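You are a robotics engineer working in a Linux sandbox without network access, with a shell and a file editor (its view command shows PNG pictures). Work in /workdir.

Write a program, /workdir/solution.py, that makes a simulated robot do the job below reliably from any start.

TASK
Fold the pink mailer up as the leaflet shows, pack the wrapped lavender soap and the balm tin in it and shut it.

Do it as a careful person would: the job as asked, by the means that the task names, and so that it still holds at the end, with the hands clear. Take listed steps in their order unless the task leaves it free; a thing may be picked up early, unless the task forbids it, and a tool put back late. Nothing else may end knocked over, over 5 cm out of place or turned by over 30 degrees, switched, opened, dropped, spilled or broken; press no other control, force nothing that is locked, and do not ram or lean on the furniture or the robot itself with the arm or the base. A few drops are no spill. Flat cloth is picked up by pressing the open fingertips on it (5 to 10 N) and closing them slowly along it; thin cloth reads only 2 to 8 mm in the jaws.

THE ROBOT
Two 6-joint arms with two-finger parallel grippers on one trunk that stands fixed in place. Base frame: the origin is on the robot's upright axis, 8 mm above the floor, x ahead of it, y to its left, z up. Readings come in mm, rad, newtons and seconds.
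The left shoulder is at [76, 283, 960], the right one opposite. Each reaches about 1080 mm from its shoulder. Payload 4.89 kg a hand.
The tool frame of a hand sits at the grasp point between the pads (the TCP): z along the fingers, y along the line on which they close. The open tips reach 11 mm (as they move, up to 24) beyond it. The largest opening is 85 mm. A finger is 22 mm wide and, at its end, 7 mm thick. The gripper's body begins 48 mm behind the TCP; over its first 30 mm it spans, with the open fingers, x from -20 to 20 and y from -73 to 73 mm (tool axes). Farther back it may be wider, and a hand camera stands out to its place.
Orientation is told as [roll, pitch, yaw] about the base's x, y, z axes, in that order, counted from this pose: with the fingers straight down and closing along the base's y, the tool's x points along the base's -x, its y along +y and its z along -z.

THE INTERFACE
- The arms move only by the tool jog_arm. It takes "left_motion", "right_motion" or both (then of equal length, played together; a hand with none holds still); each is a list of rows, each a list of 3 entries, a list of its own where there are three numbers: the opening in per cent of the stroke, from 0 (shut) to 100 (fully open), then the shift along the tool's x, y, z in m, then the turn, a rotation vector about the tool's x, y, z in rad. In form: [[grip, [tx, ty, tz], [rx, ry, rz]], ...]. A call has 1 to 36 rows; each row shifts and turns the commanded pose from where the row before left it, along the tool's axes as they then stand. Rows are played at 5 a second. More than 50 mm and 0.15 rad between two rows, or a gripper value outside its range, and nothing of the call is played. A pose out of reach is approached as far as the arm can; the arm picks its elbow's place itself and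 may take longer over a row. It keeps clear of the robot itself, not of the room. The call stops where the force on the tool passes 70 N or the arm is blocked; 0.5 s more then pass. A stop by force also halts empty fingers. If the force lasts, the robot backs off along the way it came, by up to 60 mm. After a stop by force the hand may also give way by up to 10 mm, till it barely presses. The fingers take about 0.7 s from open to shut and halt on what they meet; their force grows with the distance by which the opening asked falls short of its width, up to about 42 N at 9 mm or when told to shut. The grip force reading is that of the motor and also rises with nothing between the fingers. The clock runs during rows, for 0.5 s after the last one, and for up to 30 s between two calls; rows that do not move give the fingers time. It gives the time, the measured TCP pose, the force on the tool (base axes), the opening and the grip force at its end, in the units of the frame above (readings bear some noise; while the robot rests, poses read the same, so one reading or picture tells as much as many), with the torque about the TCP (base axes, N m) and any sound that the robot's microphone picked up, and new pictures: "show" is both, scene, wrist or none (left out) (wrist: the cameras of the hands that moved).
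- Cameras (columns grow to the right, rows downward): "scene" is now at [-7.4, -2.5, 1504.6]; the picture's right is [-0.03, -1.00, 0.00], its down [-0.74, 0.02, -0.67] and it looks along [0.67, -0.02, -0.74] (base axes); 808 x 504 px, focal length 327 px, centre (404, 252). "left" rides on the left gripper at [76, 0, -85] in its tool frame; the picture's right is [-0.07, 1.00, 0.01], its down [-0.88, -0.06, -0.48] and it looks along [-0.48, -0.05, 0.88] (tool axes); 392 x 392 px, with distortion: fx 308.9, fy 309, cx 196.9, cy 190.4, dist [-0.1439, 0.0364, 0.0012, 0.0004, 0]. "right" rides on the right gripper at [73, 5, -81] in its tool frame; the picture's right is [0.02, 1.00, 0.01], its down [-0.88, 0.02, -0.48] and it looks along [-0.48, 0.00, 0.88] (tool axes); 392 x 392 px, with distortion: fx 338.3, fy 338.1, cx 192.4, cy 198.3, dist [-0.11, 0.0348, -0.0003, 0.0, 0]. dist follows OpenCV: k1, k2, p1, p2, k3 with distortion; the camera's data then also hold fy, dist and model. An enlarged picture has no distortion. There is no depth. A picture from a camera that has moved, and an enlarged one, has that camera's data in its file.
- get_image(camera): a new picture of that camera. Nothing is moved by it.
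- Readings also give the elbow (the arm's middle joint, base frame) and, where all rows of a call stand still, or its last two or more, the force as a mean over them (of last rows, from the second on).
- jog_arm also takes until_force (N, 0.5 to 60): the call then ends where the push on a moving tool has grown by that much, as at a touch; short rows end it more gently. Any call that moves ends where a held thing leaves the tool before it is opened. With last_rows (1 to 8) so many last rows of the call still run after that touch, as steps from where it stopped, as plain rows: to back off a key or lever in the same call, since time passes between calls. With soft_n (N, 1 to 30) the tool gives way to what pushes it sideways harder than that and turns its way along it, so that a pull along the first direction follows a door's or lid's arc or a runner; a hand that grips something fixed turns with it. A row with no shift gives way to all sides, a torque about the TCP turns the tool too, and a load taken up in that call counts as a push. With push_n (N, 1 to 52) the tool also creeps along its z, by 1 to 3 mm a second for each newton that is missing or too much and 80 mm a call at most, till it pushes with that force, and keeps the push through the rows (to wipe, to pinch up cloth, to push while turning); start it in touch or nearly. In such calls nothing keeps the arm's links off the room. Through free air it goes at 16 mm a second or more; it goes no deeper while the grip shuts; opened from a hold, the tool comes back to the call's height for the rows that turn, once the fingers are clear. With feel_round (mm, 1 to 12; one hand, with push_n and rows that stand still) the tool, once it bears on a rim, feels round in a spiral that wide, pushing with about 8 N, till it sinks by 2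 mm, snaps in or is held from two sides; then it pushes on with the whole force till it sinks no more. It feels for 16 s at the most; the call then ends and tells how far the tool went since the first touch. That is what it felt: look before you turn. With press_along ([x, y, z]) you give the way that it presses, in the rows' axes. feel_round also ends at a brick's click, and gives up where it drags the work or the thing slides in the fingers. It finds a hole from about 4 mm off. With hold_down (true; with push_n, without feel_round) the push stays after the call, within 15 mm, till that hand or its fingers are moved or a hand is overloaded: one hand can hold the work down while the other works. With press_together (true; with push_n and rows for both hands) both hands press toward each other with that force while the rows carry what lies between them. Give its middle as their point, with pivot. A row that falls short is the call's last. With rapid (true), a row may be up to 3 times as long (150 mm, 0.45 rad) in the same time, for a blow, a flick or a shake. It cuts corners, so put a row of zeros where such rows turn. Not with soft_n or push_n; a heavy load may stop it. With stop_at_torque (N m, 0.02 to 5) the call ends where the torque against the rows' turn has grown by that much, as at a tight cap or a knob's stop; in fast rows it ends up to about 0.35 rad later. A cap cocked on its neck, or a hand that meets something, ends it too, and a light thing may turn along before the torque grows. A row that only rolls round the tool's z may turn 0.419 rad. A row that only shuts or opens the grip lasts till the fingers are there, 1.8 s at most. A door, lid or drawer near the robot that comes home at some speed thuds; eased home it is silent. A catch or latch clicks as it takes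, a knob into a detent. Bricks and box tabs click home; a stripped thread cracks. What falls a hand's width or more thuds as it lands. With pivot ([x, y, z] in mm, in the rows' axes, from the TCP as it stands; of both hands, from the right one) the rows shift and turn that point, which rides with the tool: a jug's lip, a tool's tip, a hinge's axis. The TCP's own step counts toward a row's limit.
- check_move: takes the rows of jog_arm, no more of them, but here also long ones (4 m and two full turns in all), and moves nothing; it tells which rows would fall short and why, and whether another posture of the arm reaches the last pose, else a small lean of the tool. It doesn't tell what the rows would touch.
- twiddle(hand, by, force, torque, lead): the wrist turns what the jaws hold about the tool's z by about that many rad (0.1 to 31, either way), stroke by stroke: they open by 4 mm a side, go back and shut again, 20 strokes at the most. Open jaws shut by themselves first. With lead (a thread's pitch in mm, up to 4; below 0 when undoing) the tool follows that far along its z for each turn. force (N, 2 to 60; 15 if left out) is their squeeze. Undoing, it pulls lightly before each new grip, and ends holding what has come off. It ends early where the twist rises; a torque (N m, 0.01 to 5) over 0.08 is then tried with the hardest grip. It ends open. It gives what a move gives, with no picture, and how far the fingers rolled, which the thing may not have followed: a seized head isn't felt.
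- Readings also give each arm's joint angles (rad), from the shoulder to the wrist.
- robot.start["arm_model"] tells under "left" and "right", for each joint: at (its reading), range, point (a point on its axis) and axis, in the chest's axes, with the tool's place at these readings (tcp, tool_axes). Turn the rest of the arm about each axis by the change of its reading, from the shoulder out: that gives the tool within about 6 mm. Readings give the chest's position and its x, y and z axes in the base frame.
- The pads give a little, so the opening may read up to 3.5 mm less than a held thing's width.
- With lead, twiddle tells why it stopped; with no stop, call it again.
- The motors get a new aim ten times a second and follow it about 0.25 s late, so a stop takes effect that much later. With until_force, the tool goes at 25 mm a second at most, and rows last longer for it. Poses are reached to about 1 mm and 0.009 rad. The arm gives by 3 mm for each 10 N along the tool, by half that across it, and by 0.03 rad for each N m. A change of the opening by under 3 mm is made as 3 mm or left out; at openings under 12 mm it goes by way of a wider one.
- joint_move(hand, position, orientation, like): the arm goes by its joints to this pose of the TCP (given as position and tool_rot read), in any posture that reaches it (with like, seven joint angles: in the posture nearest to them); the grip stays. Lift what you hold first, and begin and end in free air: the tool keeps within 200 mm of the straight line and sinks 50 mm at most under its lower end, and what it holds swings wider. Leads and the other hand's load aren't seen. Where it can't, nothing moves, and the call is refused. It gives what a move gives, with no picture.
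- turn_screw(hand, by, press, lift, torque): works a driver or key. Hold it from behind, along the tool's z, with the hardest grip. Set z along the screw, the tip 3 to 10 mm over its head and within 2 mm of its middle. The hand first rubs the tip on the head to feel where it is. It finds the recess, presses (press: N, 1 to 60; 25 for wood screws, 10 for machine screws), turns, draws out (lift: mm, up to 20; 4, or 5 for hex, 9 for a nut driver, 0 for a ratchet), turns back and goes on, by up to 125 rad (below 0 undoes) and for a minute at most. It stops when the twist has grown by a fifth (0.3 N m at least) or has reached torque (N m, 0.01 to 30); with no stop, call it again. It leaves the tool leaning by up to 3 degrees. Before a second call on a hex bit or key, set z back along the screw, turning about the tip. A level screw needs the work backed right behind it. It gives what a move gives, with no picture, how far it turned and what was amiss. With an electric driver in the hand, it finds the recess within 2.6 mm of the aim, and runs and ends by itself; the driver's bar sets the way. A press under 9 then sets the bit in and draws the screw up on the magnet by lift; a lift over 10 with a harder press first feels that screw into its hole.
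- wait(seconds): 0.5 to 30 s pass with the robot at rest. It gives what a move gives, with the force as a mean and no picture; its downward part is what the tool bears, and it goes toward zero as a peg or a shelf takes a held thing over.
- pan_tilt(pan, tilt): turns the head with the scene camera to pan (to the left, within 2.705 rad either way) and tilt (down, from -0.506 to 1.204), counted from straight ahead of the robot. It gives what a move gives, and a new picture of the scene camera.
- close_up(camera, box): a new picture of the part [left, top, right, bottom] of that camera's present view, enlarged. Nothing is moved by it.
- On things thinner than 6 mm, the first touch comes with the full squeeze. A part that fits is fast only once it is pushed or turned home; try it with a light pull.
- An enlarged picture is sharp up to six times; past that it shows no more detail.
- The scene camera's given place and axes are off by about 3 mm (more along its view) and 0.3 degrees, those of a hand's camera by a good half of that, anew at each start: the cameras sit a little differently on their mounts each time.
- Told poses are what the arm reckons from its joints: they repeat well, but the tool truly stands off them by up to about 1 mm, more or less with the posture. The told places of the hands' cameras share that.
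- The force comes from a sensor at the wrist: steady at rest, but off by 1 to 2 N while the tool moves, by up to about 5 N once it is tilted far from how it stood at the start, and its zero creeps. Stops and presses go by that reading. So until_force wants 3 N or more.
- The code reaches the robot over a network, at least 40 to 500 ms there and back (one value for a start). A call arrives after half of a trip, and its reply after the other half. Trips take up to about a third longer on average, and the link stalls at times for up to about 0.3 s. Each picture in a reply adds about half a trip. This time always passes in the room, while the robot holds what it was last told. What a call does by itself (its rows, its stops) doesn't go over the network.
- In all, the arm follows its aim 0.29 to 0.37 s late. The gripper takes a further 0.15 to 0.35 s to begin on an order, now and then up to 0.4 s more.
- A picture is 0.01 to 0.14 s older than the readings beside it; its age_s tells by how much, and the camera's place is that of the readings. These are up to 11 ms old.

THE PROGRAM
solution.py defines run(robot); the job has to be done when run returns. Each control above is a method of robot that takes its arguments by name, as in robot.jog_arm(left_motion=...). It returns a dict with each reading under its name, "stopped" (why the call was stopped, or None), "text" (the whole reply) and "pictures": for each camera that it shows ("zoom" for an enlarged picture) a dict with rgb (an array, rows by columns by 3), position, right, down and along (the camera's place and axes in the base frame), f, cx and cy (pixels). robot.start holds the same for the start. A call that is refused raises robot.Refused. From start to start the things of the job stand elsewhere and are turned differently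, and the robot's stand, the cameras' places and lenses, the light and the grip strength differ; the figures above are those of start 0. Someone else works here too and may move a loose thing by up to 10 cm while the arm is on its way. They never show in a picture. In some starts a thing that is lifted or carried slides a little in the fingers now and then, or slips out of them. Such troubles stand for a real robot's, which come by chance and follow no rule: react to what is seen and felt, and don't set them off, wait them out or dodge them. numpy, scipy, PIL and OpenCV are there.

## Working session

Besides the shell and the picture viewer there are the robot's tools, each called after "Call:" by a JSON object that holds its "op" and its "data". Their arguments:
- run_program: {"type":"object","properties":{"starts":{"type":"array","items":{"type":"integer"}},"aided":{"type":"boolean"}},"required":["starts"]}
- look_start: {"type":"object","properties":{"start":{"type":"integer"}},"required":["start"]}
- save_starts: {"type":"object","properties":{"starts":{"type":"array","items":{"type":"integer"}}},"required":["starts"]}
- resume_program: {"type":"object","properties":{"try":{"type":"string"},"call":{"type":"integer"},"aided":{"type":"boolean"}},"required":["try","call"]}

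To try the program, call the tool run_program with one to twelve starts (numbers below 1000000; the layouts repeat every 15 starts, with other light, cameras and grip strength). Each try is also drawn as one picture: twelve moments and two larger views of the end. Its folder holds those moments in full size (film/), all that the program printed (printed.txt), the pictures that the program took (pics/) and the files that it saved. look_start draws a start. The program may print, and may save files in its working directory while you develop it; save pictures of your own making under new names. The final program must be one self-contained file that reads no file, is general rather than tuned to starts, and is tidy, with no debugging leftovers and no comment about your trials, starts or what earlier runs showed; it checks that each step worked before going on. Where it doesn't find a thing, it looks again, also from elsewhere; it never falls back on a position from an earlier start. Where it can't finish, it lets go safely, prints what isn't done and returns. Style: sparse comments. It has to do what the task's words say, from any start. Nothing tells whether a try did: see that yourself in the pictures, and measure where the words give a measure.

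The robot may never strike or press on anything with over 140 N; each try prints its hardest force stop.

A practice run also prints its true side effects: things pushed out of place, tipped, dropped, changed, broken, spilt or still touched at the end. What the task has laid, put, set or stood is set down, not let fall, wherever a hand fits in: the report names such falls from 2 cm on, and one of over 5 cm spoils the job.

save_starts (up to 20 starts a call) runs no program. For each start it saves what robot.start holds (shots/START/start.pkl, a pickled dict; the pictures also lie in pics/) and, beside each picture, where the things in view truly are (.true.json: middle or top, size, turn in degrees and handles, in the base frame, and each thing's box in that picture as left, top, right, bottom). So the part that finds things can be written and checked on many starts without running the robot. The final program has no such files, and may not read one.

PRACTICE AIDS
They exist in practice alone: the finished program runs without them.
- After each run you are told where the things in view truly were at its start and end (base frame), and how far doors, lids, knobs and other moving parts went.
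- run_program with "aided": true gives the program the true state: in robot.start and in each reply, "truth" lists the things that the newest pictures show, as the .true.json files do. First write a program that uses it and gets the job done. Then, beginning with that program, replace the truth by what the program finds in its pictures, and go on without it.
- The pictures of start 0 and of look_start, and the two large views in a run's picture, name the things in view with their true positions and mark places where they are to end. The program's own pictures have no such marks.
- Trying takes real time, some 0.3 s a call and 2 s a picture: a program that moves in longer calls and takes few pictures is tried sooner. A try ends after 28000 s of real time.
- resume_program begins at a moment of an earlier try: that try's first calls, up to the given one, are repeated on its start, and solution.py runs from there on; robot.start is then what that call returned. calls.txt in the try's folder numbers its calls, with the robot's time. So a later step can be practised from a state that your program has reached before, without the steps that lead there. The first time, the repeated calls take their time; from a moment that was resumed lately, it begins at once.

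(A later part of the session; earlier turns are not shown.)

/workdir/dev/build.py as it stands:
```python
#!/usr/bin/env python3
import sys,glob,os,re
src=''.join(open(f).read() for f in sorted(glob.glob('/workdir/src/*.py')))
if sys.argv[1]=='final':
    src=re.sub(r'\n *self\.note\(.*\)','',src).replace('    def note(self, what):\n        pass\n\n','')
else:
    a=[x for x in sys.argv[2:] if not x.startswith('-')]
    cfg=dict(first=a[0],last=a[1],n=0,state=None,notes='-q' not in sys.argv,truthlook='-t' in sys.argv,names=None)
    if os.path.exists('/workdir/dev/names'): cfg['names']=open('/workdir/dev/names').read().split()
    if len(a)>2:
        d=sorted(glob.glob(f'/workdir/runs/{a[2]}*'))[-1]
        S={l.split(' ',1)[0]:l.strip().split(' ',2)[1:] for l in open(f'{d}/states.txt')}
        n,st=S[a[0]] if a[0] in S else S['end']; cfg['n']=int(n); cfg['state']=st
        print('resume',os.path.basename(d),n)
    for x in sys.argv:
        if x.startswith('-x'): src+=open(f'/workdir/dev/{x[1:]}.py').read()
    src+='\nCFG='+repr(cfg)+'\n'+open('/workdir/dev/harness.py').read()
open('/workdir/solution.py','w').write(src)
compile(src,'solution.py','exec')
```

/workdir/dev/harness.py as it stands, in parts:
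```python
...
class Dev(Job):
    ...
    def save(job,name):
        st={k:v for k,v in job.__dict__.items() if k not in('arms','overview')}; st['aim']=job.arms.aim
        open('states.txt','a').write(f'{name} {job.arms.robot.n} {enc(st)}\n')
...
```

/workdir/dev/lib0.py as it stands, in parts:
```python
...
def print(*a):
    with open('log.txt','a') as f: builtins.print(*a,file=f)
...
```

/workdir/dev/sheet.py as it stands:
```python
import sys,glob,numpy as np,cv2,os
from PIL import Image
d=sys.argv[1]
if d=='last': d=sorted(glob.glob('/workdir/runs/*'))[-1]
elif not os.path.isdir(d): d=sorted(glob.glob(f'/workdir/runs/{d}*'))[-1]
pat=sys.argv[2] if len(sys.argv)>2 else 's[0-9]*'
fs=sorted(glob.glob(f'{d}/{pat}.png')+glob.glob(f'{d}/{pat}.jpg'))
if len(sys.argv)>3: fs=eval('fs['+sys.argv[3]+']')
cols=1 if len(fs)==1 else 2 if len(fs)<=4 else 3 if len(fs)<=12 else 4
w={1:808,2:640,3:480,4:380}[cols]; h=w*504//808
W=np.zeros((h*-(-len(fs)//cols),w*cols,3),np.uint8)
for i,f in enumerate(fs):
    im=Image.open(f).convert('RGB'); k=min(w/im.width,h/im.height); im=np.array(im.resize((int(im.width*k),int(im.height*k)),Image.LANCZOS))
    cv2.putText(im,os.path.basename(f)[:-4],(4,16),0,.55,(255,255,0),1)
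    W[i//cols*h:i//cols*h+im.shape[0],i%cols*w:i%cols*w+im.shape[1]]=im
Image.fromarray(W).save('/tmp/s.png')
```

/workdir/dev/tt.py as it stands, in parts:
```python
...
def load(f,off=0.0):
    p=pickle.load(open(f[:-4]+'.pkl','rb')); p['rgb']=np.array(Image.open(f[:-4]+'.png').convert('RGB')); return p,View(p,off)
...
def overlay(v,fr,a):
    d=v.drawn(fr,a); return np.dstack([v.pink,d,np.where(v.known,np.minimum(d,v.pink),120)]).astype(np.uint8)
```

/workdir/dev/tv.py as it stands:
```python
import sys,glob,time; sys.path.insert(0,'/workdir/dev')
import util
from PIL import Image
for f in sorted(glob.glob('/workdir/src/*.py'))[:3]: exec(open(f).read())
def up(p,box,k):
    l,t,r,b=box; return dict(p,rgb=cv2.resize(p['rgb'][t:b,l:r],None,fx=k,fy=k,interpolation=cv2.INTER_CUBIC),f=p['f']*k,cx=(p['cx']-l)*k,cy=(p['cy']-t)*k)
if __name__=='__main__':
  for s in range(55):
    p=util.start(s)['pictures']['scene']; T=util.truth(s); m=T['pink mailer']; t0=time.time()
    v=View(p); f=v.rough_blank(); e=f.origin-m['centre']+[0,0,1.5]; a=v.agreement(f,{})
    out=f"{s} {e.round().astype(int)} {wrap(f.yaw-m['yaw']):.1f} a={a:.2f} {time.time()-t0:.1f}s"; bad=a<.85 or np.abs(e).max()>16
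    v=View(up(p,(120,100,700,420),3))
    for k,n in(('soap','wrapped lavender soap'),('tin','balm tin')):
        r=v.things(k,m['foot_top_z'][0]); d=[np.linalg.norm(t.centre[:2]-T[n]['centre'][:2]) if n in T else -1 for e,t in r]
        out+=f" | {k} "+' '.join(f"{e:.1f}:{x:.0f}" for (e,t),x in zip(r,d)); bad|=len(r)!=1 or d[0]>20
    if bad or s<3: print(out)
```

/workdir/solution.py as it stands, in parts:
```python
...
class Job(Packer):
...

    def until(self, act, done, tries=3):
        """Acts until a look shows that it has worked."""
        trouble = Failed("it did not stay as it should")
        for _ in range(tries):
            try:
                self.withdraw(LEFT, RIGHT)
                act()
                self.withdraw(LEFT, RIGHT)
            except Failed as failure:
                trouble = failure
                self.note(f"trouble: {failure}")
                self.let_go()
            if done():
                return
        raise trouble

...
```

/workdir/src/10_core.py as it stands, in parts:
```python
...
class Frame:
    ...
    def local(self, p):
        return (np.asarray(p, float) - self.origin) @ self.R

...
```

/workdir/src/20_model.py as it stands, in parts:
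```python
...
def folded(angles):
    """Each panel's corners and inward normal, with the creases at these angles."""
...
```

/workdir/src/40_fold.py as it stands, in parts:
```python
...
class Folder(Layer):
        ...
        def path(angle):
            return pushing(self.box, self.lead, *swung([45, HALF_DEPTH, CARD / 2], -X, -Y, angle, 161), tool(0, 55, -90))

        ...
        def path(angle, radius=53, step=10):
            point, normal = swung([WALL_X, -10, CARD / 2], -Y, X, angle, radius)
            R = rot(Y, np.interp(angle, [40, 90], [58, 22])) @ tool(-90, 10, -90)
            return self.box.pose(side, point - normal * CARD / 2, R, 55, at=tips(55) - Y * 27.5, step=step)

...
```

Call:
{"op": "run_program", "data": {"starts": [1,2,3,4,5], "aided": true}}

```text
start 1: the program ran to its end; ended at 631 s after 309 calls; force stops 0; side effects: none; picture: runs/049_start1/film.png
truly, at the start (base frame, mm): pink mailer middle [761.0, 19.0, 732.0], turned -135.0 degrees; wrapped lavender soap middle [875.0, 333.0, 740.0], turned -176.0 degrees; pink mailer inside top [764.0, 16.0, 734.0], turned -135.0 degrees; balm tin middle [941.0, -371.0, 740.0], turned -143.0 degrees; pink mailer right inner wall middle [624.0, -118.0, 732.0], turned to 0.0 degrees (shut 90.0, open 0.0); pink mailer left front ear middle [781.0, 162.0, 732.0], turned to -0.0 degrees (shut 90.0, open 0.0); pink mailer front wall middle [699.0, 81.0, 732.0], turned to 0.0 degrees (shut 90.0, open 0.0); pink mailer right back ear middle [741.0, -123.0, 732.0], turned to 0.0 degrees (shut 90.0, open 0.0); pink mailer right lid wing middle [810.0, -179.0, 732.0], turned to 0.0 degrees (shut 90.0, open 0.0); pink mailer right wall top middle [648.0, -94.0, 732.0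], turned to 0.0 degrees (shut 90.0, open 0.0); pink mailer right outer wall middle [673.0, -69.0, 732.0], turned to -0.0 degrees (shut 90.0, open 0.0); pink mailer right front ear middle [619.0, -1.0, 732.0], turned to -0.0 degrees (shut 90.0, open 0.0); pink mailer left outer wall middle [850.0, 107.0, 732.0], turned to -0.0 degrees (shut 90.0, open 0.0); pink mailer left wall top middle [874.0, 132.0, 732.0], turned to 0.0 degrees (shut 90.0, open 0.0); pink mailer left inner wall middle [899.0, 156.0, 732.0], turned to 0.0 degrees (shut 90.0, open 0.0); pink mailer lid middle [884.0, -105.0, 732.0], turned to -0.0 degrees (shut 90.0, open 0.0)
truly, at the end (base frame, mm): pink mailer middle [709.0, -8.0, 732.0], turned -100.0 degrees; wrapped lavender soap middle [718.0, 7.0, 743.0], turned 171.0 degrees; pink mailer inside top [713.0, -9.0, 734.0], turned -100.0 degrees; pink mailer right wall top middle [693.0, -97.0, 795.0], turned to 88.3 degrees (shut 90.0, open 0.0); pink mailer left wall top middle [724.0, 81.0, 795.0], turned to 94.8 degrees (shut 90.0, open 0.0); pink mailer right front ear middle [661.0, -91.0, 763.0], turned to 89.5 degrees (shut 90.0, open 0.0); pink mailer left front ear middle [693.0, 86.0, 763.0], turned to 89.5 degrees (shut 90.0, open 0.0); pink mailer right outer wall middle [692.0, -100.0, 764.0], turned to 89.6 degrees (shut 90.0, open 0.0); pink mailer right lid wing middle [695.0, -89.0, 770.0], turned to 89.0 degrees (shut 90.0, open 0.0); pink mailer left outer wall middle [725.0, 84.0, 764.0], turned to 89.6 degrees (shut 90.0, open 0.0); pink mailer left lid wing middle [724.0, 73.0, 770.0], turned to 88.0 degrees (shut 90.0, open 0.0); pink mailer left inner wall middle [724.0, 77.0, 764.0], turned to 85.5 degrees (shut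 90.0, open 0.0); pink mailer lid middle [709.0, -8.0, 794.0], turned to 90.6 degrees (shut 90.0, open 0.0); pink mailer front wall middle [653.0, 2.0, 763.0], turned to 89.3 degrees (shut 90.0, open 0.0); pink mailer tuck flap middle [656.0, 1.0, 764.0], turned to 89.0 degrees (shut 90.0, open 0.0); pink mailer back wall middle [764.0, -18.0, 764.0], turned to 91.1 degrees (shut 90.0, open 0.0)
truly, parts that move: pink mailer right inner wall turns from 90 (shut) to 0 (open) degrees: 0 at the start, 0 to 109.4 on the way, 91 at the end; pink mailer left front ear turns from 90 (shut) to 0 (open) degrees: -0 at the start, -78.9 to 157 on the way, 89.5 at the end; pink mailer front wall turns from 90 (shut) to 0 (open) degrees: 0 at the start, 0 to 161.9 on the way, 89.3 at the end; pink mailer right back ear turns from 90 (shut) to 0 (open) degrees: 0 at the start, -77 to 153.2 on the way, 89.5 at the end; pink mailer right lid wing turns from 90 (shut) to 0 (open) degrees: 0 at the start, -1.5 to 153.5 on the way, 89 at the end; pink mailer right wall top turns from 90 (shut) to 0 (open) degrees: 0 at the start, 0 to 98.6 on the way, 88.3 at the end; pink mailer right outer wall turns from 90 (shut) to 0 (open) degrees: -0 at the start, -0 to 90.4 on the way, 89.6 at the end; pink mailer right front ear turns from 90 (shut) to 0 (open) degrees: -0 at the start, -78.9 to 155.5 on the way, 89.5 at the end

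start 2: the program ran to its end; ended at 849 s after 378 calls; force stops 0; side effects: none; picture: runs/049_start2/film.png
truly, at the start (base frame, mm): pink mailer middle [827.0, 41.0, 742.0], turned 30.0 degrees; wrapped lavender soap middle [930.0, 285.0, 750.0], turned 39.0 degrees; pink mailer inside top [825.0, 44.0, 744.0], turned 30.0 degrees; balm tin middle [884.0, -280.0, 750.0], turned 74.0 degrees; pink mailer left front ear middle [770.0, -91.0, 742.0], turned to -0.0 degrees (shut 90.0, open 0.0); pink mailer left inner wall middle [659.0, -55.0, 742.0], turned to -0.0 degrees (shut 90.0, open 0.0); pink mailer left wall top middle [688.0, -38.0, 742.0], turned to -0.0 degrees (shut 90.0, open 0.0); pink mailer left outer wall middle [719.0, -21.0, 742.0], turned to -0.0 degrees (shut 90.0, open 0.0); pink mailer tuck flap middle [700.0, 264.0, 742.0], turned to -0.0 degrees (shut 90.0, open 0.0); pink mailer left lid wing middle [649.0, 141.0, 742.0], turned to -0.0 degrees (shut 90.0, open 0.0); pink mailer lid middle [741.0, 192.0, 742.0], turned to -0.0 degrees (shut 90.0, open 0.0); pink mailer front wall middle [871.0, -36.0, 742.0], turned to 0.0 degrees (shut 90.0, open 0.0); pink mailer left back ear middle [684.0, 59.0, 742.0], turned to 0.0 degrees (shut 90.0, open 0.0); pink mailer right lid wing middle [832.0, 245.0, 742.0], turned to 0.0 degrees (shut 90.0, open 0.0); pink mailer back wall middle [784.0, 117.0, 742.0], turned to -0.0 degrees (shut 90.0, open 0.0); pink mailer right back ear middle [884.0, 173.0, 742.0], turned to 0.0 degrees (shut 90.0, open 0.0)
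truly, at the end (base frame, mm): pink mailer middle [821.0, 43.0, 742.0], turned -111.0 degrees; wrapped lavender soap middle [832.0, 57.0, 753.0], turned -21.0 degrees; pink mailer inside top [825.0, 41.0, 744.0], turned -111.0 degrees; balm tin middle [825.0, -4.0, 753.0], turned 44.0 degrees; pink mailer right lid wing middle [788.0, -33.0, 819.0], turned to 88.2 degrees (shut 90.0, open 0.0); pink mailer right wall top middle [789.0, -41.0, 805.0], turned to 87.6 degrees (shut 90.0, open 0.0); pink mailer left lid wing middle [848.0, 121.0, 819.0], turned to 88.2 degrees (shut 90.0, open 0.0); pink mailer left wall top middle [854.0, 127.0, 805.0], turned to 93.6 degrees (shut 90.0, open 0.0); pink mailer tuck flap middle [764.0, 65.0, 866.0], turned to 42.2 degrees (shut 90.0, open 0.0); pink mailer right outer wall middle [787.0, -44.0, 774.0], turned to 89.6 degrees (shut 90.0, open 0.0); pink mailer right inner wall middle [790.0, -38.0, 775.0], turned to 91.7 degrees (shut 90.0, open 0.0); pink mailer left outer wall middle [855.0, 130.0, 774.0], turned to 89.6 degrees (shut 90.0, open 0.0); pink mailer left inner wall middle [852.0, 123.0, 774.0], turned to 85.7 degrees (shut 90.0, open 0.0); pink mailer right back ear middle [817.0, -52.0, 772.0], turned to 89.5 degrees (shut 90.0, open 0.0); pink mailer left back ear middle [883.0, 116.0, 772.0], turned to 89.5 degrees (shut 90.0, open 0.0); pink mailer lid middle [831.0, 39.0, 837.0], turned to 53.3 degrees (shut 90.0, open 0.0)
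truly, parts that move: pink mailer left front ear turns from 90 (shut) to 0 (open) degrees: -0 at the start, -78.9 to 155.9 on the way, 89.5 at the end; pink mailer left inner wall turns from 90 (shut) to 0 (open) degrees: -0 at the start, -0 to 109.5 on the way, 85.7 at the end; pink mailer left wall top turns from 90 (shut) to 0 (open) degrees: -0 at the start, -0 to 99.2 on the way, 93.6 at the end; pink mailer left outer wall turns from 90 (shut) to 0 (open) degrees: -0 at the start, -3.2 to 90.4 on the way, 89.6 at the end; pink mailer tuck flap turns from 90 (shut) to 0 (open) degrees: -0 at the start, -0 to 89.6 on the way, 42.2 at the end; pink mailer left lid wing turns from 90 (shut) to 0 (open) degrees: -0 at the start, -0 to 156.9 on the way, 88.2 at the end; pink mailer lid turns from 90 (shut) to 0 (open) degrees: -0 at the start, -18.4 to 86.9 on the way, 53.3 at the end; pink mailer front wall turns from 90 (shut) to 0 (open) degrees: 0 at the start, 0 to 162.3 on the way, 90.7 at the end

start 3: the program ran to its end; ended at 688 s after 337 calls; force stops 0; side effects: none; picture: runs/049_start3/film.png
truly, at the start (base frame, mm): pink mailer middle [751.0, -34.0, 744.0], turned -119.0 degrees; wrapped lavender soap middle [718.0, 286.0, 752.0], turned 59.0 degrees; pink mailer inside top [755.0, -36.0, 746.0], turned -119.0 degrees; balm tin middle [683.0, -390.0, 752.0], turned 176.0 degrees; pink mailer left front ear middle [731.0, 108.0, 744.0], turned to -0.0 degrees (shut 90.0, open 0.0); pink mailer right inner wall middle [657.0, -204.0, 744.0], turned to 0.0 degrees (shut 90.0, open 0.0); pink mailer left wall top middle [829.0, 106.0, 744.0], turned to 0.0 degrees (shut 90.0, open 0.0); pink mailer left inner wall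 middle [845.0, 135.0, 744.0], turned to 0.0 degrees (shut 90.0, open 0.0); pink mailer left outer wall middle [812.0, 75.0, 744.0], turned to -0.0 degrees (shut 90.0, open 0.0); pink mailer front wall middle [675.0, 8.0, 744.0], turned to 0.0 degrees (shut 90.0, open 0.0); pink mailer right wall top middle [674.0, -174.0, 744.0], turned to 0.0 degrees (shut 90.0, open 0.0); hair tonic bottle middle [665.0, 473.0, 818.0], turned 71.0 degrees; hair gel tube middle [701.0, -565.0, 825.0], turned 43.0 degrees; pink mailer right outer wall middle [691.0, -144.0, 744.0], turned to -0.0 degrees (shut 90.0, open 0.0); pink mailer right front ear middle [620.0, -93.0, 744.0], turned to -0.0 degrees (shut 90.0, open 0.0); pink mailer right back ear middle [771.0, -177.0, 744.0], turned to 0.0 degrees (shut 90.0, open 0.0)
truly, at the end (base frame, mm): pink mailer middle [674.0, -29.0, 744.0], turned -93.0 degrees; wrapped lavender soap middle [682.0, -14.0, 755.0], turned -3.0 degrees; pink mailer right wall top middle [669.0, -120.0, 807.0], turned to 94.0 degrees (shut 90.0, open 0.0); pink mailer left wall top middle [678.0, 61.0, 807.0], turned to 88.5 degrees (shut 90.0, open 0.0); pink mailer left front ear middle [646.0, 62.0, 775.0], turned to 89.5 degrees (shut 90.0, open 0.0); pink mailer right outer wall middle [669.0, -123.0, 776.0], turned to 89.6 degrees (shut 90.0, open 0.0); pink mailer right lid wing middle [670.0, -112.0, 783.0], turned to 89.0 degrees (shut 90.0, open 0.0); pink mailer left outer wall middle [678.0, 64.0, 776.0], turned to 89.6 degrees (shut 90.0, open 0.0); pink mailer left inner wall middle [678.0, 57.0, 777.0], turned to 90.9 degrees (shut 90.0, open 0.0); pink mailer left back ear middle [709.0, 59.0, 774.0], turned to 89.5 degrees (shut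 90.0, open 0.0); hair tonic bottle middle [665.0, 473.0, 818.0], turned 71.0 degrees; pink mailer lid middle [674.0, -29.0, 807.0], turned to 89.7 degrees (shut 90.0, open 0.0); pink mailer tuck flap middle [620.0, -27.0, 778.0], turned to 89.9 degrees (shut 90.0, open 0.0); pink mailer front wall middle [617.0, -26.0, 776.0], turned to 89.2 degrees (shut 90.0, open 0.0); hair gel tube middle [701.0, -565.0, 825.0], turned 43.0 degrees; pink mailer back wall middle [729.0, -32.0, 776.0], turned to 91.1 degrees (shut 90.0, open 0.0)
truly, parts that move: pink mailer left front ear turns from 90 (shut) to 0 (open) degrees: -0 at the start, -78.9 to 160.5 on the way, 89.5 at the end; pink mailer right inner wall turns from 90 (shut) to 0 (open) degrees: 0 at the start, 0 to 110.2 on the way, 85.3 at the end; pink mailer left wall top turns from 90 (shut) to 0 (open) degrees: 0 at the start, -0.3 to 99.5 on the way, 88.5 at the end; pink mailer left inner wall turns from 90 (shut) to 0 (open) degrees: 0 at the start, 0 to 109.8 on the way, 90.9 at the end; pink mailer left outer wall turns from 90 (shut) to 0 (open) degrees: -0 at the start, -0.3 to 90.4 on the way, 89.6 at the end; pink mailer front wall turns from 90 (shut) to 0 (open) degrees: 0 at the start, 0 to 161.8 on the way, 89.2 at the end; pink mailer right wall top turns from 90 (shut) to 0 (open) degrees: 0 at the start, 0 to 98.3 on the way, 94 at the end; pink mailer right outer wall turns from 90 (shut) to 0 (open) degrees: -0 at the start, -0 to 90.4 on the way, 89.6 at the end

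start 4: the program ran to its end; ended at 800 s after 387 calls; force stops 0; side effects: none; picture: runs/049_start4/film.png
truly, at the start (base frame, mm): pink mailer middle [773.0, 40.0, 750.0], turned -129.0 degrees; wrapped lavender soap middle [978.0, 254.0, 759.0], turned 159.0 degrees; pink mailer inside top [776.0, 38.0, 752.0], turned -129.0 degrees; balm tin middle [767.0, -295.0, 757.0], turned 25.0 degrees; pink mailer front wall middle [705.0, 95.0, 750.0], turned to 0.0 degrees (shut 90.0, open 0.0); pink mailer right front ear middle [633.0, 5.0, 750.0], turned to -0.0 degrees (shut 90.0, open 0.0); pink mailer left front ear middle [778.0, 184.0, 750.0], turned to -0.0 degrees (shut 90.0, open 0.0); pink mailer right inner wall middle [651.0, -111.0, 750.0], turned to 0.0 degrees (shut 90.0, open 0.0); pink mailer right outer wall middle [695.0, -57.0, 750.0], turned to -0.0 degrees (shut 90.0, open 0.0); pink mailer right wall top middle [673.0, -84.0, 750.0], turned to 0.0 degrees (shut 90.0, open 0.0); pink mailer left outer wall middle [851.0, 138.0, 750.0], turned to -0.0 degrees (shut 90.0, open 0.0); pink mailer left wall top middle [873.0, 165.0, 750.0], turned to 0.0 degrees (shut 90.0, open 0.0)
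truly, at the end (base frame, mm): pink mailer middle [719.0, -13.0, 750.0], turned -100.0 degrees; wrapped lavender soap middle [725.0, 0.0, 762.0], turned 170.0 degrees; pink mailer inside top [723.0, -13.0, 752.0], turned -100.0 degrees; pink mailer right wall top middle [703.0, -101.0, 813.0], turned to 93.7 degrees (shut 90.0, open 0.0); pink mailer left wall top middle [735.0, 76.0, 813.0], turned to 93.8 degrees (shut 90.0, open 0.0); pink mailer left front ear middle [704.0, 82.0, 781.0], turned to 89.5 degrees (shut 90.0, open 0.0); pink mailer right front ear middle [672.0, -96.0, 781.0], turned to 89.5 degrees (shut 90.0, open 0.0); pink mailer right outer wall middle [702.0, -105.0, 782.0], turned to 89.6 degrees (shut 90.0, open 0.0); pink mailer left outer wall middle [736.0, 79.0, 782.0], turned to 89.6 degrees (shut 90.0, open 0.0); pink mailer right lid wing middle [705.0, -94.0, 789.0], turned to 89.0 degrees (shut 90.0, open 0.0); pink mailer left lid wing middle [735.0, 68.0, 789.0], turned to 89.0 degrees (shut 90.0, open 0.0); pink mailer right inner wall middle [704.0, -98.0, 782.0], turned to 85.6 degrees (shut 90.0, open 0.0); pink mailer left inner wall middle [735.0, 72.0, 782.0], turned to 85.5 degrees (shut 90.0, open 0.0); pink mailer right back ear middle [733.0, -107.0, 780.0], turned to 89.5 degrees (shut 90.0, open 0.0); pink mailer left back ear middle [766.0, 70.0, 780.0], turned to 89.5 degrees (shut 90.0, open 0.0); pink mailer tuck flap middle [666.0, -3.0, 783.0], turned to 89.6 degrees (shut 90.0, open 0.0)
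truly, parts that move: pink mailer front wall turns from 90 (shut) to 0 (open) degrees: 0 at the start, 0 to 161.8 on the way, 89.4 at the end; pink mailer right front ear turns from 90 (shut) to 0 (open) degrees: -0 at the start, -78.9 to 156.7 on the way, 89.5 at the end; pink mailer left front ear turns from 90 (shut) to 0 (open) degrees: -0 at the start, -78.9 to 158.7 on the way, 89.5 at the end; pink mailer right inner wall turns from 90 (shut) to 0 (open) degrees: 0 at the start, 0 to 101.9 on the way, 85.6 at the end; pink mailer right outer wall turns from 90 (shut) to 0 (open) degrees: -0 at the start, -0 to 90.4 on the way, 89.6 at the end; pink mailer right wall top turns from 90 (shut) to 0 (open) degrees: 0 at the start, 0 to 98.1 on the way, 93.7 at the end; pink mailer left outer wall turns from 90 (shut) to 0 (open) degrees: -0 at the start, -0.5 to 90.4 on the way, 89.6 at the end; pink mailer left wall top turns from 90 (shut) to 0 (open) degrees: 0 at the start, -0.3 to 99.2 on the way, 93.8 at the end

start 5: the program ran to its end; ended at 794 s after 344 calls; force stops 0; side effects: none; picture: runs/049_start5/film.png
truly, at the start (base frame, mm): pink mailer middle [819.0, -48.0, 749.0], turned 153.0 degrees; wrapped lavender soap middle [808.0, -388.0, 758.0], turned 39.0 degrees; pink mailer inside top [817.0, -51.0, 751.0], turned 153.0 degrees; balm tin middle [905.0, 284.0, 756.0], turned 108.0 degrees; pink mailer tuck flap middle [702.0, -277.0, 749.0], turned to -0.0 degrees (shut 90.0, open 0.0); pink mailer right lid wing middle [646.0, -155.0, 749.0], turned to 0.0 degrees (shut 90.0, open 0.0); pink mailer lid middle [740.0, -203.0, 749.0], turned to -0.0 degrees (shut 90.0, open 0.0); pink mailer left lid wing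 middle [833.0, -251.0, 749.0], turned to 0.0 degrees (shut 90.0, open 0.0); pink mailer right back ear middle [677.0, -72.0, 749.0], turned to 0.0 degrees (shut 90.0, open 0.0); pink mailer back wall middle [779.0, -126.0, 749.0], turned to -0.0 degrees (shut 90.0, open 0.0); bath salt jar middle [763.0, 417.0, 818.0], turned -59.0 degrees; pink mailer left back ear middle [882.0, -177.0, 749.0], turned to 0.0 degrees (shut 90.0, open 0.0)
truly, at the end (base frame, mm): pink mailer middle [690.0, -63.0, 749.0], turned -100.0 degrees; pink mailer right wall top middle [674.0, -152.0, 812.0], turned to 94.4 degrees (shut 90.0, open 0.0); pink mailer right outer wall middle [674.0, -156.0, 781.0], turned to 89.6 degrees (shut 90.0, open 0.0); pink mailer right lid wing middle [676.0, -145.0, 787.0], turned to 89.0 degrees (shut 90.0, open 0.0); pink mailer left wall top middle [705.0, 26.0, 812.0], turned to 89.0 degrees (shut 90.0, open 0.0); pink mailer left outer wall middle [706.0, 29.0, 781.0], turned to 89.6 degrees (shut 90.0, open 0.0); pink mailer left inner wall middle [705.0, 22.0, 781.0], turned to 90.3 degrees (shut 90.0, open 0.0); pink mailer lid middle [690.0, -63.0, 810.0], turned to 91.2 degrees (shut 90.0, open 0.0); pink mailer front wall middle [634.0, -54.0, 780.0], turned to 89.2 degrees (shut 90.0, open 0.0); pink mailer tuck flap middle [637.0, -54.0, 779.0], turned to 88.4 degrees (shut 90.0, open 0.0); bath salt jar middle [763.0, 417.0, 818.0], turned -59.0 degrees; pink mailer back wall middle [745.0, -73.0, 781.0], turned to 91.2 degrees (shut 90.0, open 0.0)
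truly, parts that move: pink mailer tuck flap turns from 90 (shut) to 0 (open) degrees: -0 at the start, -0.3 to 117.3 on the way, 88.4 at the end; pink mailer right lid wing turns from 90 (shut) to 0 (open) degrees: 0 at the start, -1.2 to 154.7 on the way, 89 at the end; pink mailer lid turns from 90 (shut) to 0 (open) degrees: -0 at the start, -20.3 to 91.2 on the way, 91.2 at the end; pink mailer left lid wing turns from 90 (shut) to 0 (open) degrees: 0 at the start, 0 to 155.2 on the way, 89.1 at the end; pink mailer right back ear turns from 90 (shut) to 0 (open) degrees: 0 at the start, -68.2 to 152.7 on the way, 89.5 at the end; pink mailer back wall turns from 90 (shut) to 0 (open) degrees: -0 at the start, -0 to 163.2 on the way, 91.2 at the end; pink mailer left back ear turns from 90 (shut) to 0 (open) degrees: 0 at the start, -68.2 to 155 on the way, 89.5 at the end; pink mailer front wall turns from 90 (shut) to 0 (open) degrees: 0 at the start, 0 to 161.7 on the way, 89.2 at the end
```

```bash
cd /workdir && dev/l 049_start1
```

```text
049_start1
=survey 0 16 blank: | m(-9,2,0)y0 16 hands [6.8 3.1 0. ] [10.3 6.6 0. ] {-1: 730.3,1: 730.4} 26 place [716.3 -6.8 730.4] -94.6
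=room 27 30 soap: (-349,129) err(-2,-2) y-1 33 tin: (344,254) err(0,0)
=lay 34 38 blank: | 42 blank: |
=front 43 54 p r(45,-7,20)F(1,2,34) 59 p r(45,-8,20)F(-1,3,32) 66 look [97,45,82][134,163]: f=92 b=29 lfe=-42 rfe=-43 |fw=92 lfe=-42 rfe=-42
=back 67 73 p r(32,6,26)F(9,0,43) 76 p r(30,5,23)F(2,1,27) 80 p r(31,4,21)F(2,0,31) 87 look [96,86,84][370,256]: f=77 b=92 lfe=-41 lbe=-33 rfe=-44 rbe=-33 |lbe=-37
=earsL 88 110 look [97,75,88][136]: f=89 b=80 lfe=88 lbe=83 |lbe=83 lfe=86 rbe=-36
=earsR 111 133 look [97,90,84][145]: b=79 rfe=83 rbe=83 |rbe=83 rfe=85
=wallR 134 #151 click,click 151 s l(-38,-56,37)F(2,0,10)g2.8 r(90,-10,30)F(5,-8,34)g9.5 164 look [97,90,73][153,166,302]: b=87 ro=91 |
=wallL 165 183 s l(-91,-10,17)F(-5,-7,30)g9.5 r(38,-55,35)F(-1,4,7)g2.8 #184 click,click 196 look [97,67,89][158,174,330]: b=88 lo=89 |
=pack 197 200 tin: (340,266) err(4,-1) 202 tin: (340,266) err(3,-1) 208 slid nan 218 look [94,0,0][]: | tin(17,15,13)-57 229 soap: (-354,127) err(0,-1) y-0 231 soap: (-354,125) err(-2,0) y0 237 slid -0.4 247 look [89,0,0][]: | soap(-17,5,13)-90 tin(44,16,13)-55
=wingL 248 262 look [89,60,83][127]: l=-2 lw=84 |llw=84 soap(-17,6,13)-89 tin(43,18,13)-54
=wingR 263 276 look [89,81,67][131]: l=0 rw=85 |rlw=83 soap(-17,4,13)-89 tin(43,16,13)-54
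=tuck 277 291 look [87,81,80][121]: l=0 t=46 | soap(-18,5,13)-89 tin(43,16,13)-54
=shut 292 308 look [92,81,85][181,450]: l=103 t=92 |llw=88 rlw=89 soap(-17,6,13)-90 tin(43,17,13)-55
== done t=631 real=797 
```

```bash
cd /workdir && dev/l 049_start2 | tail -6 | cut -c1-1500; for s in 3 4 5; do dev/l 049_start$s | grep -E '^=(shut|wall)|trouble|#[0-9]+ [^c]' | sed -E 's/ (soap|tin)\([^ ]*//g' | cut -c1-700; done
```

```text
=pack 231 234 tin: (327,113) err(-1,-1) 236 tin: (326,113) err(-1,0) 242 slid nan 252 look [94,0,0][]: | tin(17,18,13)-26 263 soap: (-283,238) err(0,0) y0 265 soap: (-284,237) err(-1,1) y1 271 slid -1.0 281 look [91,0,0][]: | soap(-18,5,13)-90 tin(41,20,13)-25
=wingL 282 296 look [89,65,84][118]: l=-2 lw=85 |llw=86 soap(-18,5,13)90 tin(40,19,13)-25
=wingR 297 310 look [89,81,54][122]: rw=88 |rlw=87 soap(-18,6,13)89 tin(40,19,13)-26
=tuck 311 325 look [87,80,82][110]: t=49 | soap(-18,5,13)-89 tin(40,20,13)-24
=shut 326 345 look [81,73,84][107,212]: l=60 t=92 |llw=88 tf=42 soap(-16,5,13)90 tin(42,20,13)-25 362 look [82,74,86][112,99]: | soap(-17,5,13)-90 tin(42,20,13)-25 378 look [83,74,87][113,98]: | soap(-16,4,13)-90 tin(43,19,13)-25 Traceback (most recent call last): File "solution.py",line 1360,in run steps[i][1]() ~~~~~~~~~~~^^ File "solution.py",line 1251,in shut self.until(lambda: self.held_by_wall(self.lead,self.shut_lid),done) ~~~~~~~~~~^^^^^^^^^^^^^^^^^^^^^^^^^^^^^^^^^^^^^^^^^^^^^^^^^^^^^^^^^^^ File "solution.py",line 1165,in until raise trouble <run_path>.Failed: it did not stay as it should
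== done t=848 real=1067 
=wallR 165 #180 click,click 181 s r(90,-10,33)F(3,-5,25)g9.6 194 look [97,92,58][151,173,342]: f=90 b=87 ro=88 |
=wallL 195 #211 click,click 211 s l(-91,-9,30)F(-6,-5,32)g9.6 224 look [97,55,87][138,159,266]: f=90 b=88 lo=91 |
=shut 320 336 look [93,86,82][200,461]: l=107 t=92 |llw=89 riw=85 rlw=89
=wallR 171 #185 click,click 185 s r(90,-10,30)F(-2,-2,18)g9.6 198 look [94,92,62][143,157,283]: f=89 b=89 ro=92 | m(-4,0,0)y-0
=wallL 199 211 s l(-91,-11,37)F(2,0,4)g40.8 217 s l(-90,-10,36)F(1,1,4)g35.2 223 s l(-90,-11,36)F(3,1,3)g34.7 231 s l(-90,-11,37)F(0,0,4)g36.0 242 look [93,90,85][88,109,210]: f=89 lo=53 lt=40 li=62 | m(-3,1,0)y-0 liw=34 low=52 lwt=58 256 s l(-93,-9,16)F(-6,1,1)g10.4 #259 click,click 261 s l(-92,-10,33)F(-6,-3,21)g9.6 274 look [93,66,88][136,152,128]: | m(-3,1,0)y-0 liw=86 lwt=95
=shut 370 386 look [92,92,87][178,470]: l=97 t=92 |llw=89 rlw=89
=wallR 164 #176 click,click | stopped in row 17 (right hand): the held thing left the tool 180 s r(91,-10,33)F(3,-6,24)g9.7 193 look [96,92,61][143,166,298]: f=89 ro=91 |riw=85 rwt=95
=wallL 194 #210 click,click 210 s l(-90,-9,31)F(-3,-7,33)g9.7 223 look [97,60,88][146,173,276]: f=91 b=90 lo=90 |
=shut 326 343 look [93,88,85][191,391]: l=88 t=92 |llw=89 rlw=89
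```

```bash
cd /workdir && dev/l 049_start2 | head -3 | cut -c1-300; python3 dev/build.py dev shut shut 049_start2 && sed -i 's/def until(self, act, done, tries=3)/def until(self, act, done, tries=1)/' solution.py
```

```text
049_start2
=survey 0 16 blank: | m(7,-2,0)y0 16 hands [7.4 1.9 0. ] [8.6 0.3 0. ] {-1: 740.8,1: 740.0} 26 place [775.9 48.1 740.4] -92.6
=room 27 30 soap: (-242,142) err(-2,-2) y1 33 tin: (323,125) err(2,0) 36 soap: (-244,144) err(1,0) y0 38 soap: (-244,142) err(-1,0) y0 44 slid 0.4 52 soap: (-287,229) err(-3,-3) y-1 56 tin: (323,125) err(2,0)
resume 049_start2 326
```

Call:
{"op": "resume_program", "data": {"try": "049_start2", "call": 326, "aided": true}}

```text
start 2: the program ran to its end; ended at 779 s after 24 calls; force stops 0; side effects: none; picture: runs/050_start2/film.png
truly, at the start (base frame, mm): pink mailer middle [827.0, 41.0, 742.0], turned 30.0 degrees; wrapped lavender soap middle [930.0, 285.0, 750.0], turned 39.0 degrees; pink mailer inside top [825.0, 44.0, 744.0], turned 30.0 degrees; balm tin middle [884.0, -280.0, 750.0], turned 74.0 degrees; pink mailer left front ear middle [770.0, -91.0, 742.0], turned to -0.0 degrees (shut 90.0, open 0.0); pink mailer left inner wall middle [659.0, -55.0, 742.0], turned to -0.0 degrees (shut 90.0, open 0.0); pink mailer left wall top middle [688.0, -38.0, 742.0], turned to -0.0 degrees (shut 90.0, open 0.0); pink mailer left outer wall middle [719.0, -21.0, 742.0], turned to -0.0 degrees (shut 90.0, open 0.0); pink mailer tuck flap middle [700.0, 264.0, 742.0], turned to -0.0 degrees (shut 90.0, open 0.0); pink mailer left lid wing middle [649.0, 141.0, 742.0], turned to -0.0 degrees (shut 90.0, open 0.0); pink mailer lid middle [741.0, 192.0, 742.0], turned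 to -0.0 degrees (shut 90.0, open 0.0); pink mailer front wall middle [871.0, -36.0, 742.0], turned to 0.0 degrees (shut 90.0, open 0.0); pink mailer left back ear middle [684.0, 59.0, 742.0], turned to 0.0 degrees (shut 90.0, open 0.0); pink mailer right lid wing middle [832.0, 245.0, 742.0], turned to 0.0 degrees (shut 90.0, open 0.0); pink mailer back wall middle [784.0, 117.0, 742.0], turned to -0.0 degrees (shut 90.0, open 0.0); pink mailer right back ear middle [884.0, 173.0, 742.0], turned to 0.0 degrees (shut 90.0, open 0.0)
truly, at the end (base frame, mm): pink mailer middle [796.0, 49.0, 742.0], turned -99.0 degrees; wrapped lavender soap middle [805.0, 64.0, 753.0], turned -9.0 degrees; pink mailer inside top [800.0, 48.0, 744.0], turned -99.0 degrees; balm tin middle [810.0, 5.0, 753.0], turned 56.0 degrees; pink mailer right lid wing middle [780.0, -32.0, 820.0], turned to 88.2 degrees (shut 90.0, open 0.0); pink mailer right wall top middle [782.0, -40.0, 805.0], turned to 87.6 degrees (shut 90.0, open 0.0); pink mailer left lid wing middle [806.0, 131.0, 820.0], turned to 88.2 degrees (shut 90.0, open 0.0); pink mailer left wall top middle [810.0, 138.0, 805.0], turned to 93.7 degrees (shut 90.0, open 0.0); pink mailer tuck flap middle [736.0, 58.0, 869.0], turned to 39.8 degrees (shut 90.0, open 0.0); pink mailer right outer wall middle [781.0, -44.0, 774.0], turned to 89.6 degrees (shut 90.0, open 0.0); pink mailer right inner wall middle [782.0, -36.0, 775.0], turned to 91.7 degrees (shut 90.0, open 0.0); pink mailer left outer wall middle [811.0, 141.0, 774.0], turned to 89.6 degrees (shut 90.0, open 0.0); pink mailer left inner wall middle [810.0, 134.0, 774.0], turned to 85.7 degrees (shut 90.0, open 0.0); pink mailer right back ear middle [812.0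, -45.0, 772.0], turned to 89.5 degrees (shut 90.0, open 0.0); pink mailer left back ear middle [841.0, 133.0, 772.0], turned to 89.5 degrees (shut 90.0, open 0.0); pink mailer lid middle [807.0, 47.0, 838.0], turned to 52.1 degrees (shut 90.0, open 0.0)
truly, parts that move: pink mailer left front ear turns from 90 (shut) to 0 (open) degrees: -0 at the start, -78.9 to 155.9 on the way, 89.5 at the end; pink mailer left inner wall turns from 90 (shut) to 0 (open) degrees: -0 at the start, -0 to 109.5 on the way, 85.7 at the end; pink mailer left wall top turns from 90 (shut) to 0 (open) degrees: -0 at the start, -0 to 99.2 on the way, 93.7 at the end; pink mailer left outer wall turns from 90 (shut) to 0 (open) degrees: -0 at the start, -3.2 to 90.4 on the way, 89.6 at the end; pink mailer tuck flap turns from 90 (shut) to 0 (open) degrees: -0 at the start, -0 to 89.3 on the way, 39.8 at the end; pink mailer left lid wing turns from 90 (shut) to 0 (open) degrees: -0 at the start, -0 to 156.9 on the way, 88.2 at the end; pink mailer lid turns from 90 (shut) to 0 (open) degrees: -0 at the start, -18.4 to 86.9 on the way, 52.1 at the end; pink mailer front wall turns from 90 (shut) to 0 (open) degrees: 0 at the start, 0 to 162.3 on the way, 90.8 at the end
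```

```bash
cd /workdir && dev/l | sed -E 's/ (soap|tin)\([^ ]*//g; s/Traceback.*//'; python3 dev/sheet.py last
```

```text
050_start2
=shut 327 329 first: l(-30,64,211)F(0,0,1)g47.2 r(98,-17,62)F(1,-4,22)g51.1 |llw=85 rlw=87 tf=43 331 vee: l(-30,45,173)F(-1,-2,9)g45.2 r(98,-17,62)F(1,-3,21)g51.1 |l=8 tf=88 333 near: l(-32,-19,103)F(-5,-4,4)g43.6 r(98,-15,62)F(1,3,18)g51.1 | m(-1,8,0)y-4 llw=88 l=66 337 entered: l(-31,-17,77)F(-5,-3,2)g54.8 r(99,-14,62)F(0,3,21)g51.1 | m(0,15,0)y-7 l=81 tf=68 339 loose: l(-29,-46,85)F(-1,1,2)g60.4 r(99,-14,62)F(0,4,21)g51.1 | m(0,15,0)y-7 l=71 tf=52 341 home: l(-30,-52,64)F(-2,1,12)g61.6 r(99,-15,62)F(-1,3,20)g51.1 | m(0,15,0)y-7 l=87 tf=38 350 look [82,74,86][111,218]: l=60 t=92 lw=85 lo=90 rw=88 ro=90 | 
== done t=777 real=61 
```

View /tmp/s.png

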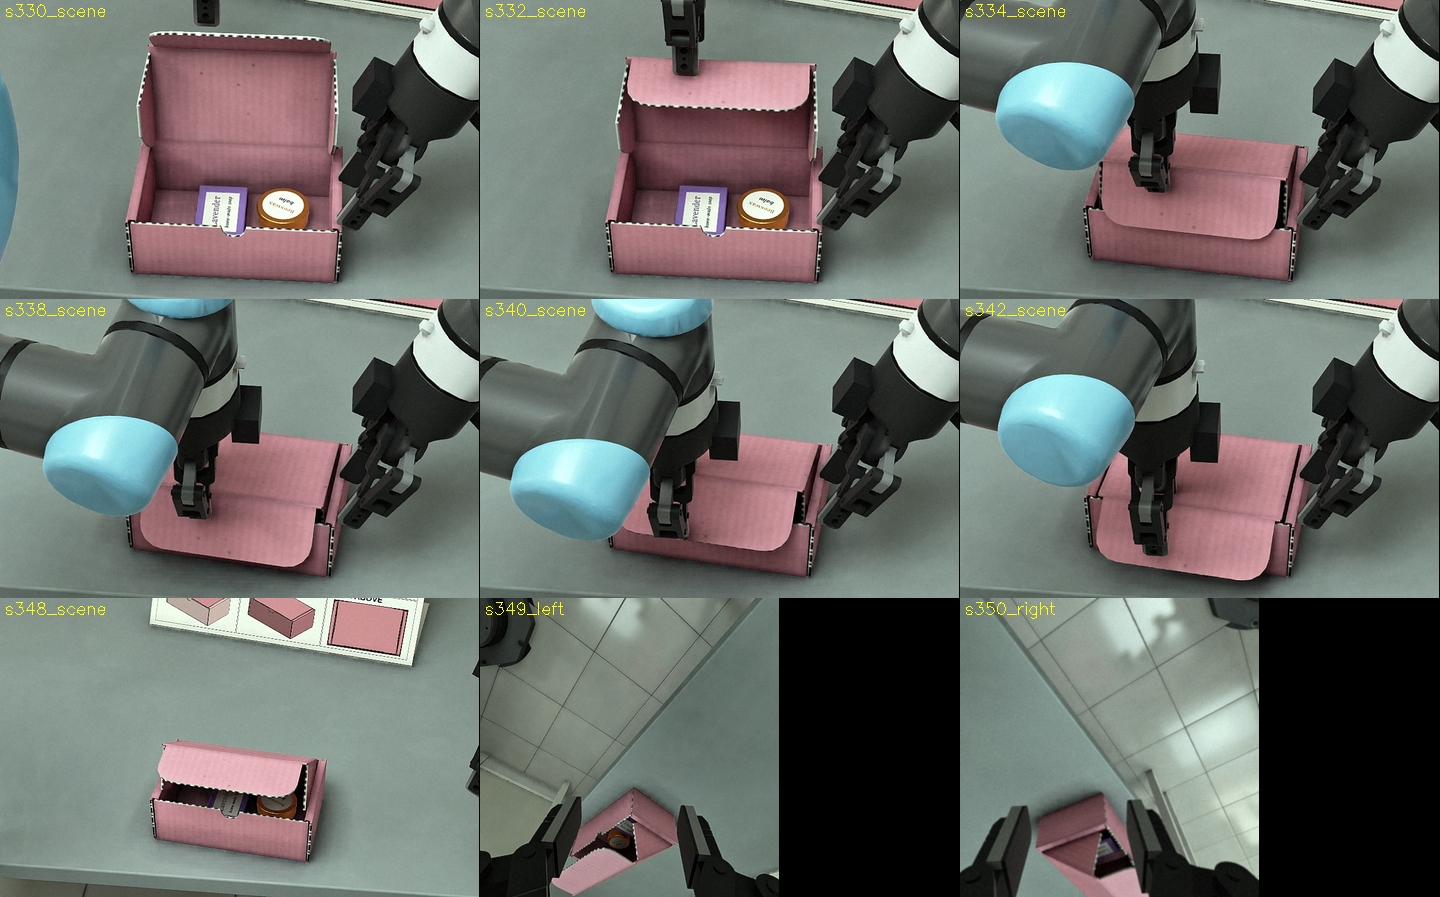

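```bash
cd /workdir
cat dev/tt.py; cat > /tmp/t3.py <<'EOF'
import sys; sys.path.insert(0,'/workdir/dev')
from tt import *
for run in sys.argv[1:]:
  for d in sorted(glob.glob(f'runs/{run}*')):
    S={l.split(' ',1)[0]:l.strip().split(' ',2)[1:] for l in open(f'{d}/states.txt')}
    if 'shut' not in S: continue
    n=int(S['shut'][0]); st=eval(S['shut'][1]); a=st['angles']; B=st['box']
    T=pickle.load(open(f'{d}/s{n-3:03d}_scene.pkl','rb'))['truth']
    c=[q for q,_,_ in folded(a)][4]; 
    print(d[5:],'bel',*(f'{k}={a[k]:.0f}' for k in('back','lid','tuck')),'true',*(f"{T[k]['now']:.0f}" if k in T else '-' for k in('back wall','lid','tuck flap')),B.local(T['tuck flap']['centre']).round(),((c[0]+c[3])/2).round())
EOF
python3 /tmp/t3.py 044 045 049
```

```text
import sys,pickle; sys.path.insert(0,'/workdir/dev')
from tv import *
def load(f,off=0.0):
    p=pickle.load(open(f[:-4]+'.pkl','rb')); p['rgb']=np.array(Image.open(f[:-4]+'.png').convert('RGB')); return p,View(p,off)
np.set_printoptions(precision=0,suppress=True,legacy='1.25')
def overlay(v,fr,a):
    d=v.drawn(fr,a); return np.dstack([v.pink,d,np.where(v.known,np.minimum(d,v.pink),120)]).astype(np.uint8)Traceback (most recent call last):
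  File "/tmp/t3.py", line 8, in <module>
    T=pickle.load(open(f'{d}/s{n-3:03d}_scene.pkl','rb'))['truth']
                  ~~~~^^^^^^^^^^^^^^^^^^^^^^^^^^^^^^^^^^
FileNotFoundError: [Errno 2] No such file or directory: 'runs/044_start0/s353_scene.pkl'
```

```bash
cd /workdir && sed -i "s|T=pickle.load(open(f'{d}/s{n-3:03d}_scene.pkl','rb'))|T=pickle.load(open([f for f in sorted(glob.glob(d+'/s*_scene.pkl')) if int(f[-13:-10])<n][-1],'rb'))|" /tmp/t3.py && python3 /tmp/t3.py 044 045 049; python3 - <<'EOF'
import sys; sys.path.insert(0,'/workdir/dev')
from tt import *
d='runs/049_start2'
S={l.split(' ',1)[0]:l.strip().split(' ',2)[1:] for l in open(f'{d}/states.txt')}
st=eval(S['shut'][1]); ims=[]
for f in ('s323_scene','s324_left','s325_right'):
    p,v=load(f'{d}/{f}.png',st['camera_offset'] if 'scene' in f else 0)
    o=np.hstack([p['rgb'],overlay(v,st['box'],st['angles'])]) if 'scene' not in f else overlay(v,st['box'],st['angles'])[50:442,230:580]
    ims.append(o)
Image.fromarray(np.hstack(ims[:2])).save('/tmp/s.png')
EOF
```

```text
044_start0 bel back=88 lid=-2 tuck=51 true - - 43 [  1.  38. 195.] [ 68.  44. 193.]Traceback (most recent call last):
  File "/tmp/t3.py", line 10, in <module>
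    print(d[5:],'bel',*(f'{k}={a[k]:.0f}' for k in('back','lid','tuck')),'true',*(f"{T[k]['now']:.0f}" if k in T else '-' for k in('back wall','lid','tuck flap')),B.local(T['tuck flap']['centre']).round(),((c[0]+c[3])/2).round())
                                                                                                                                                                           ~^^^^^^^^^^^^^
KeyError: 'tuck flap'
```

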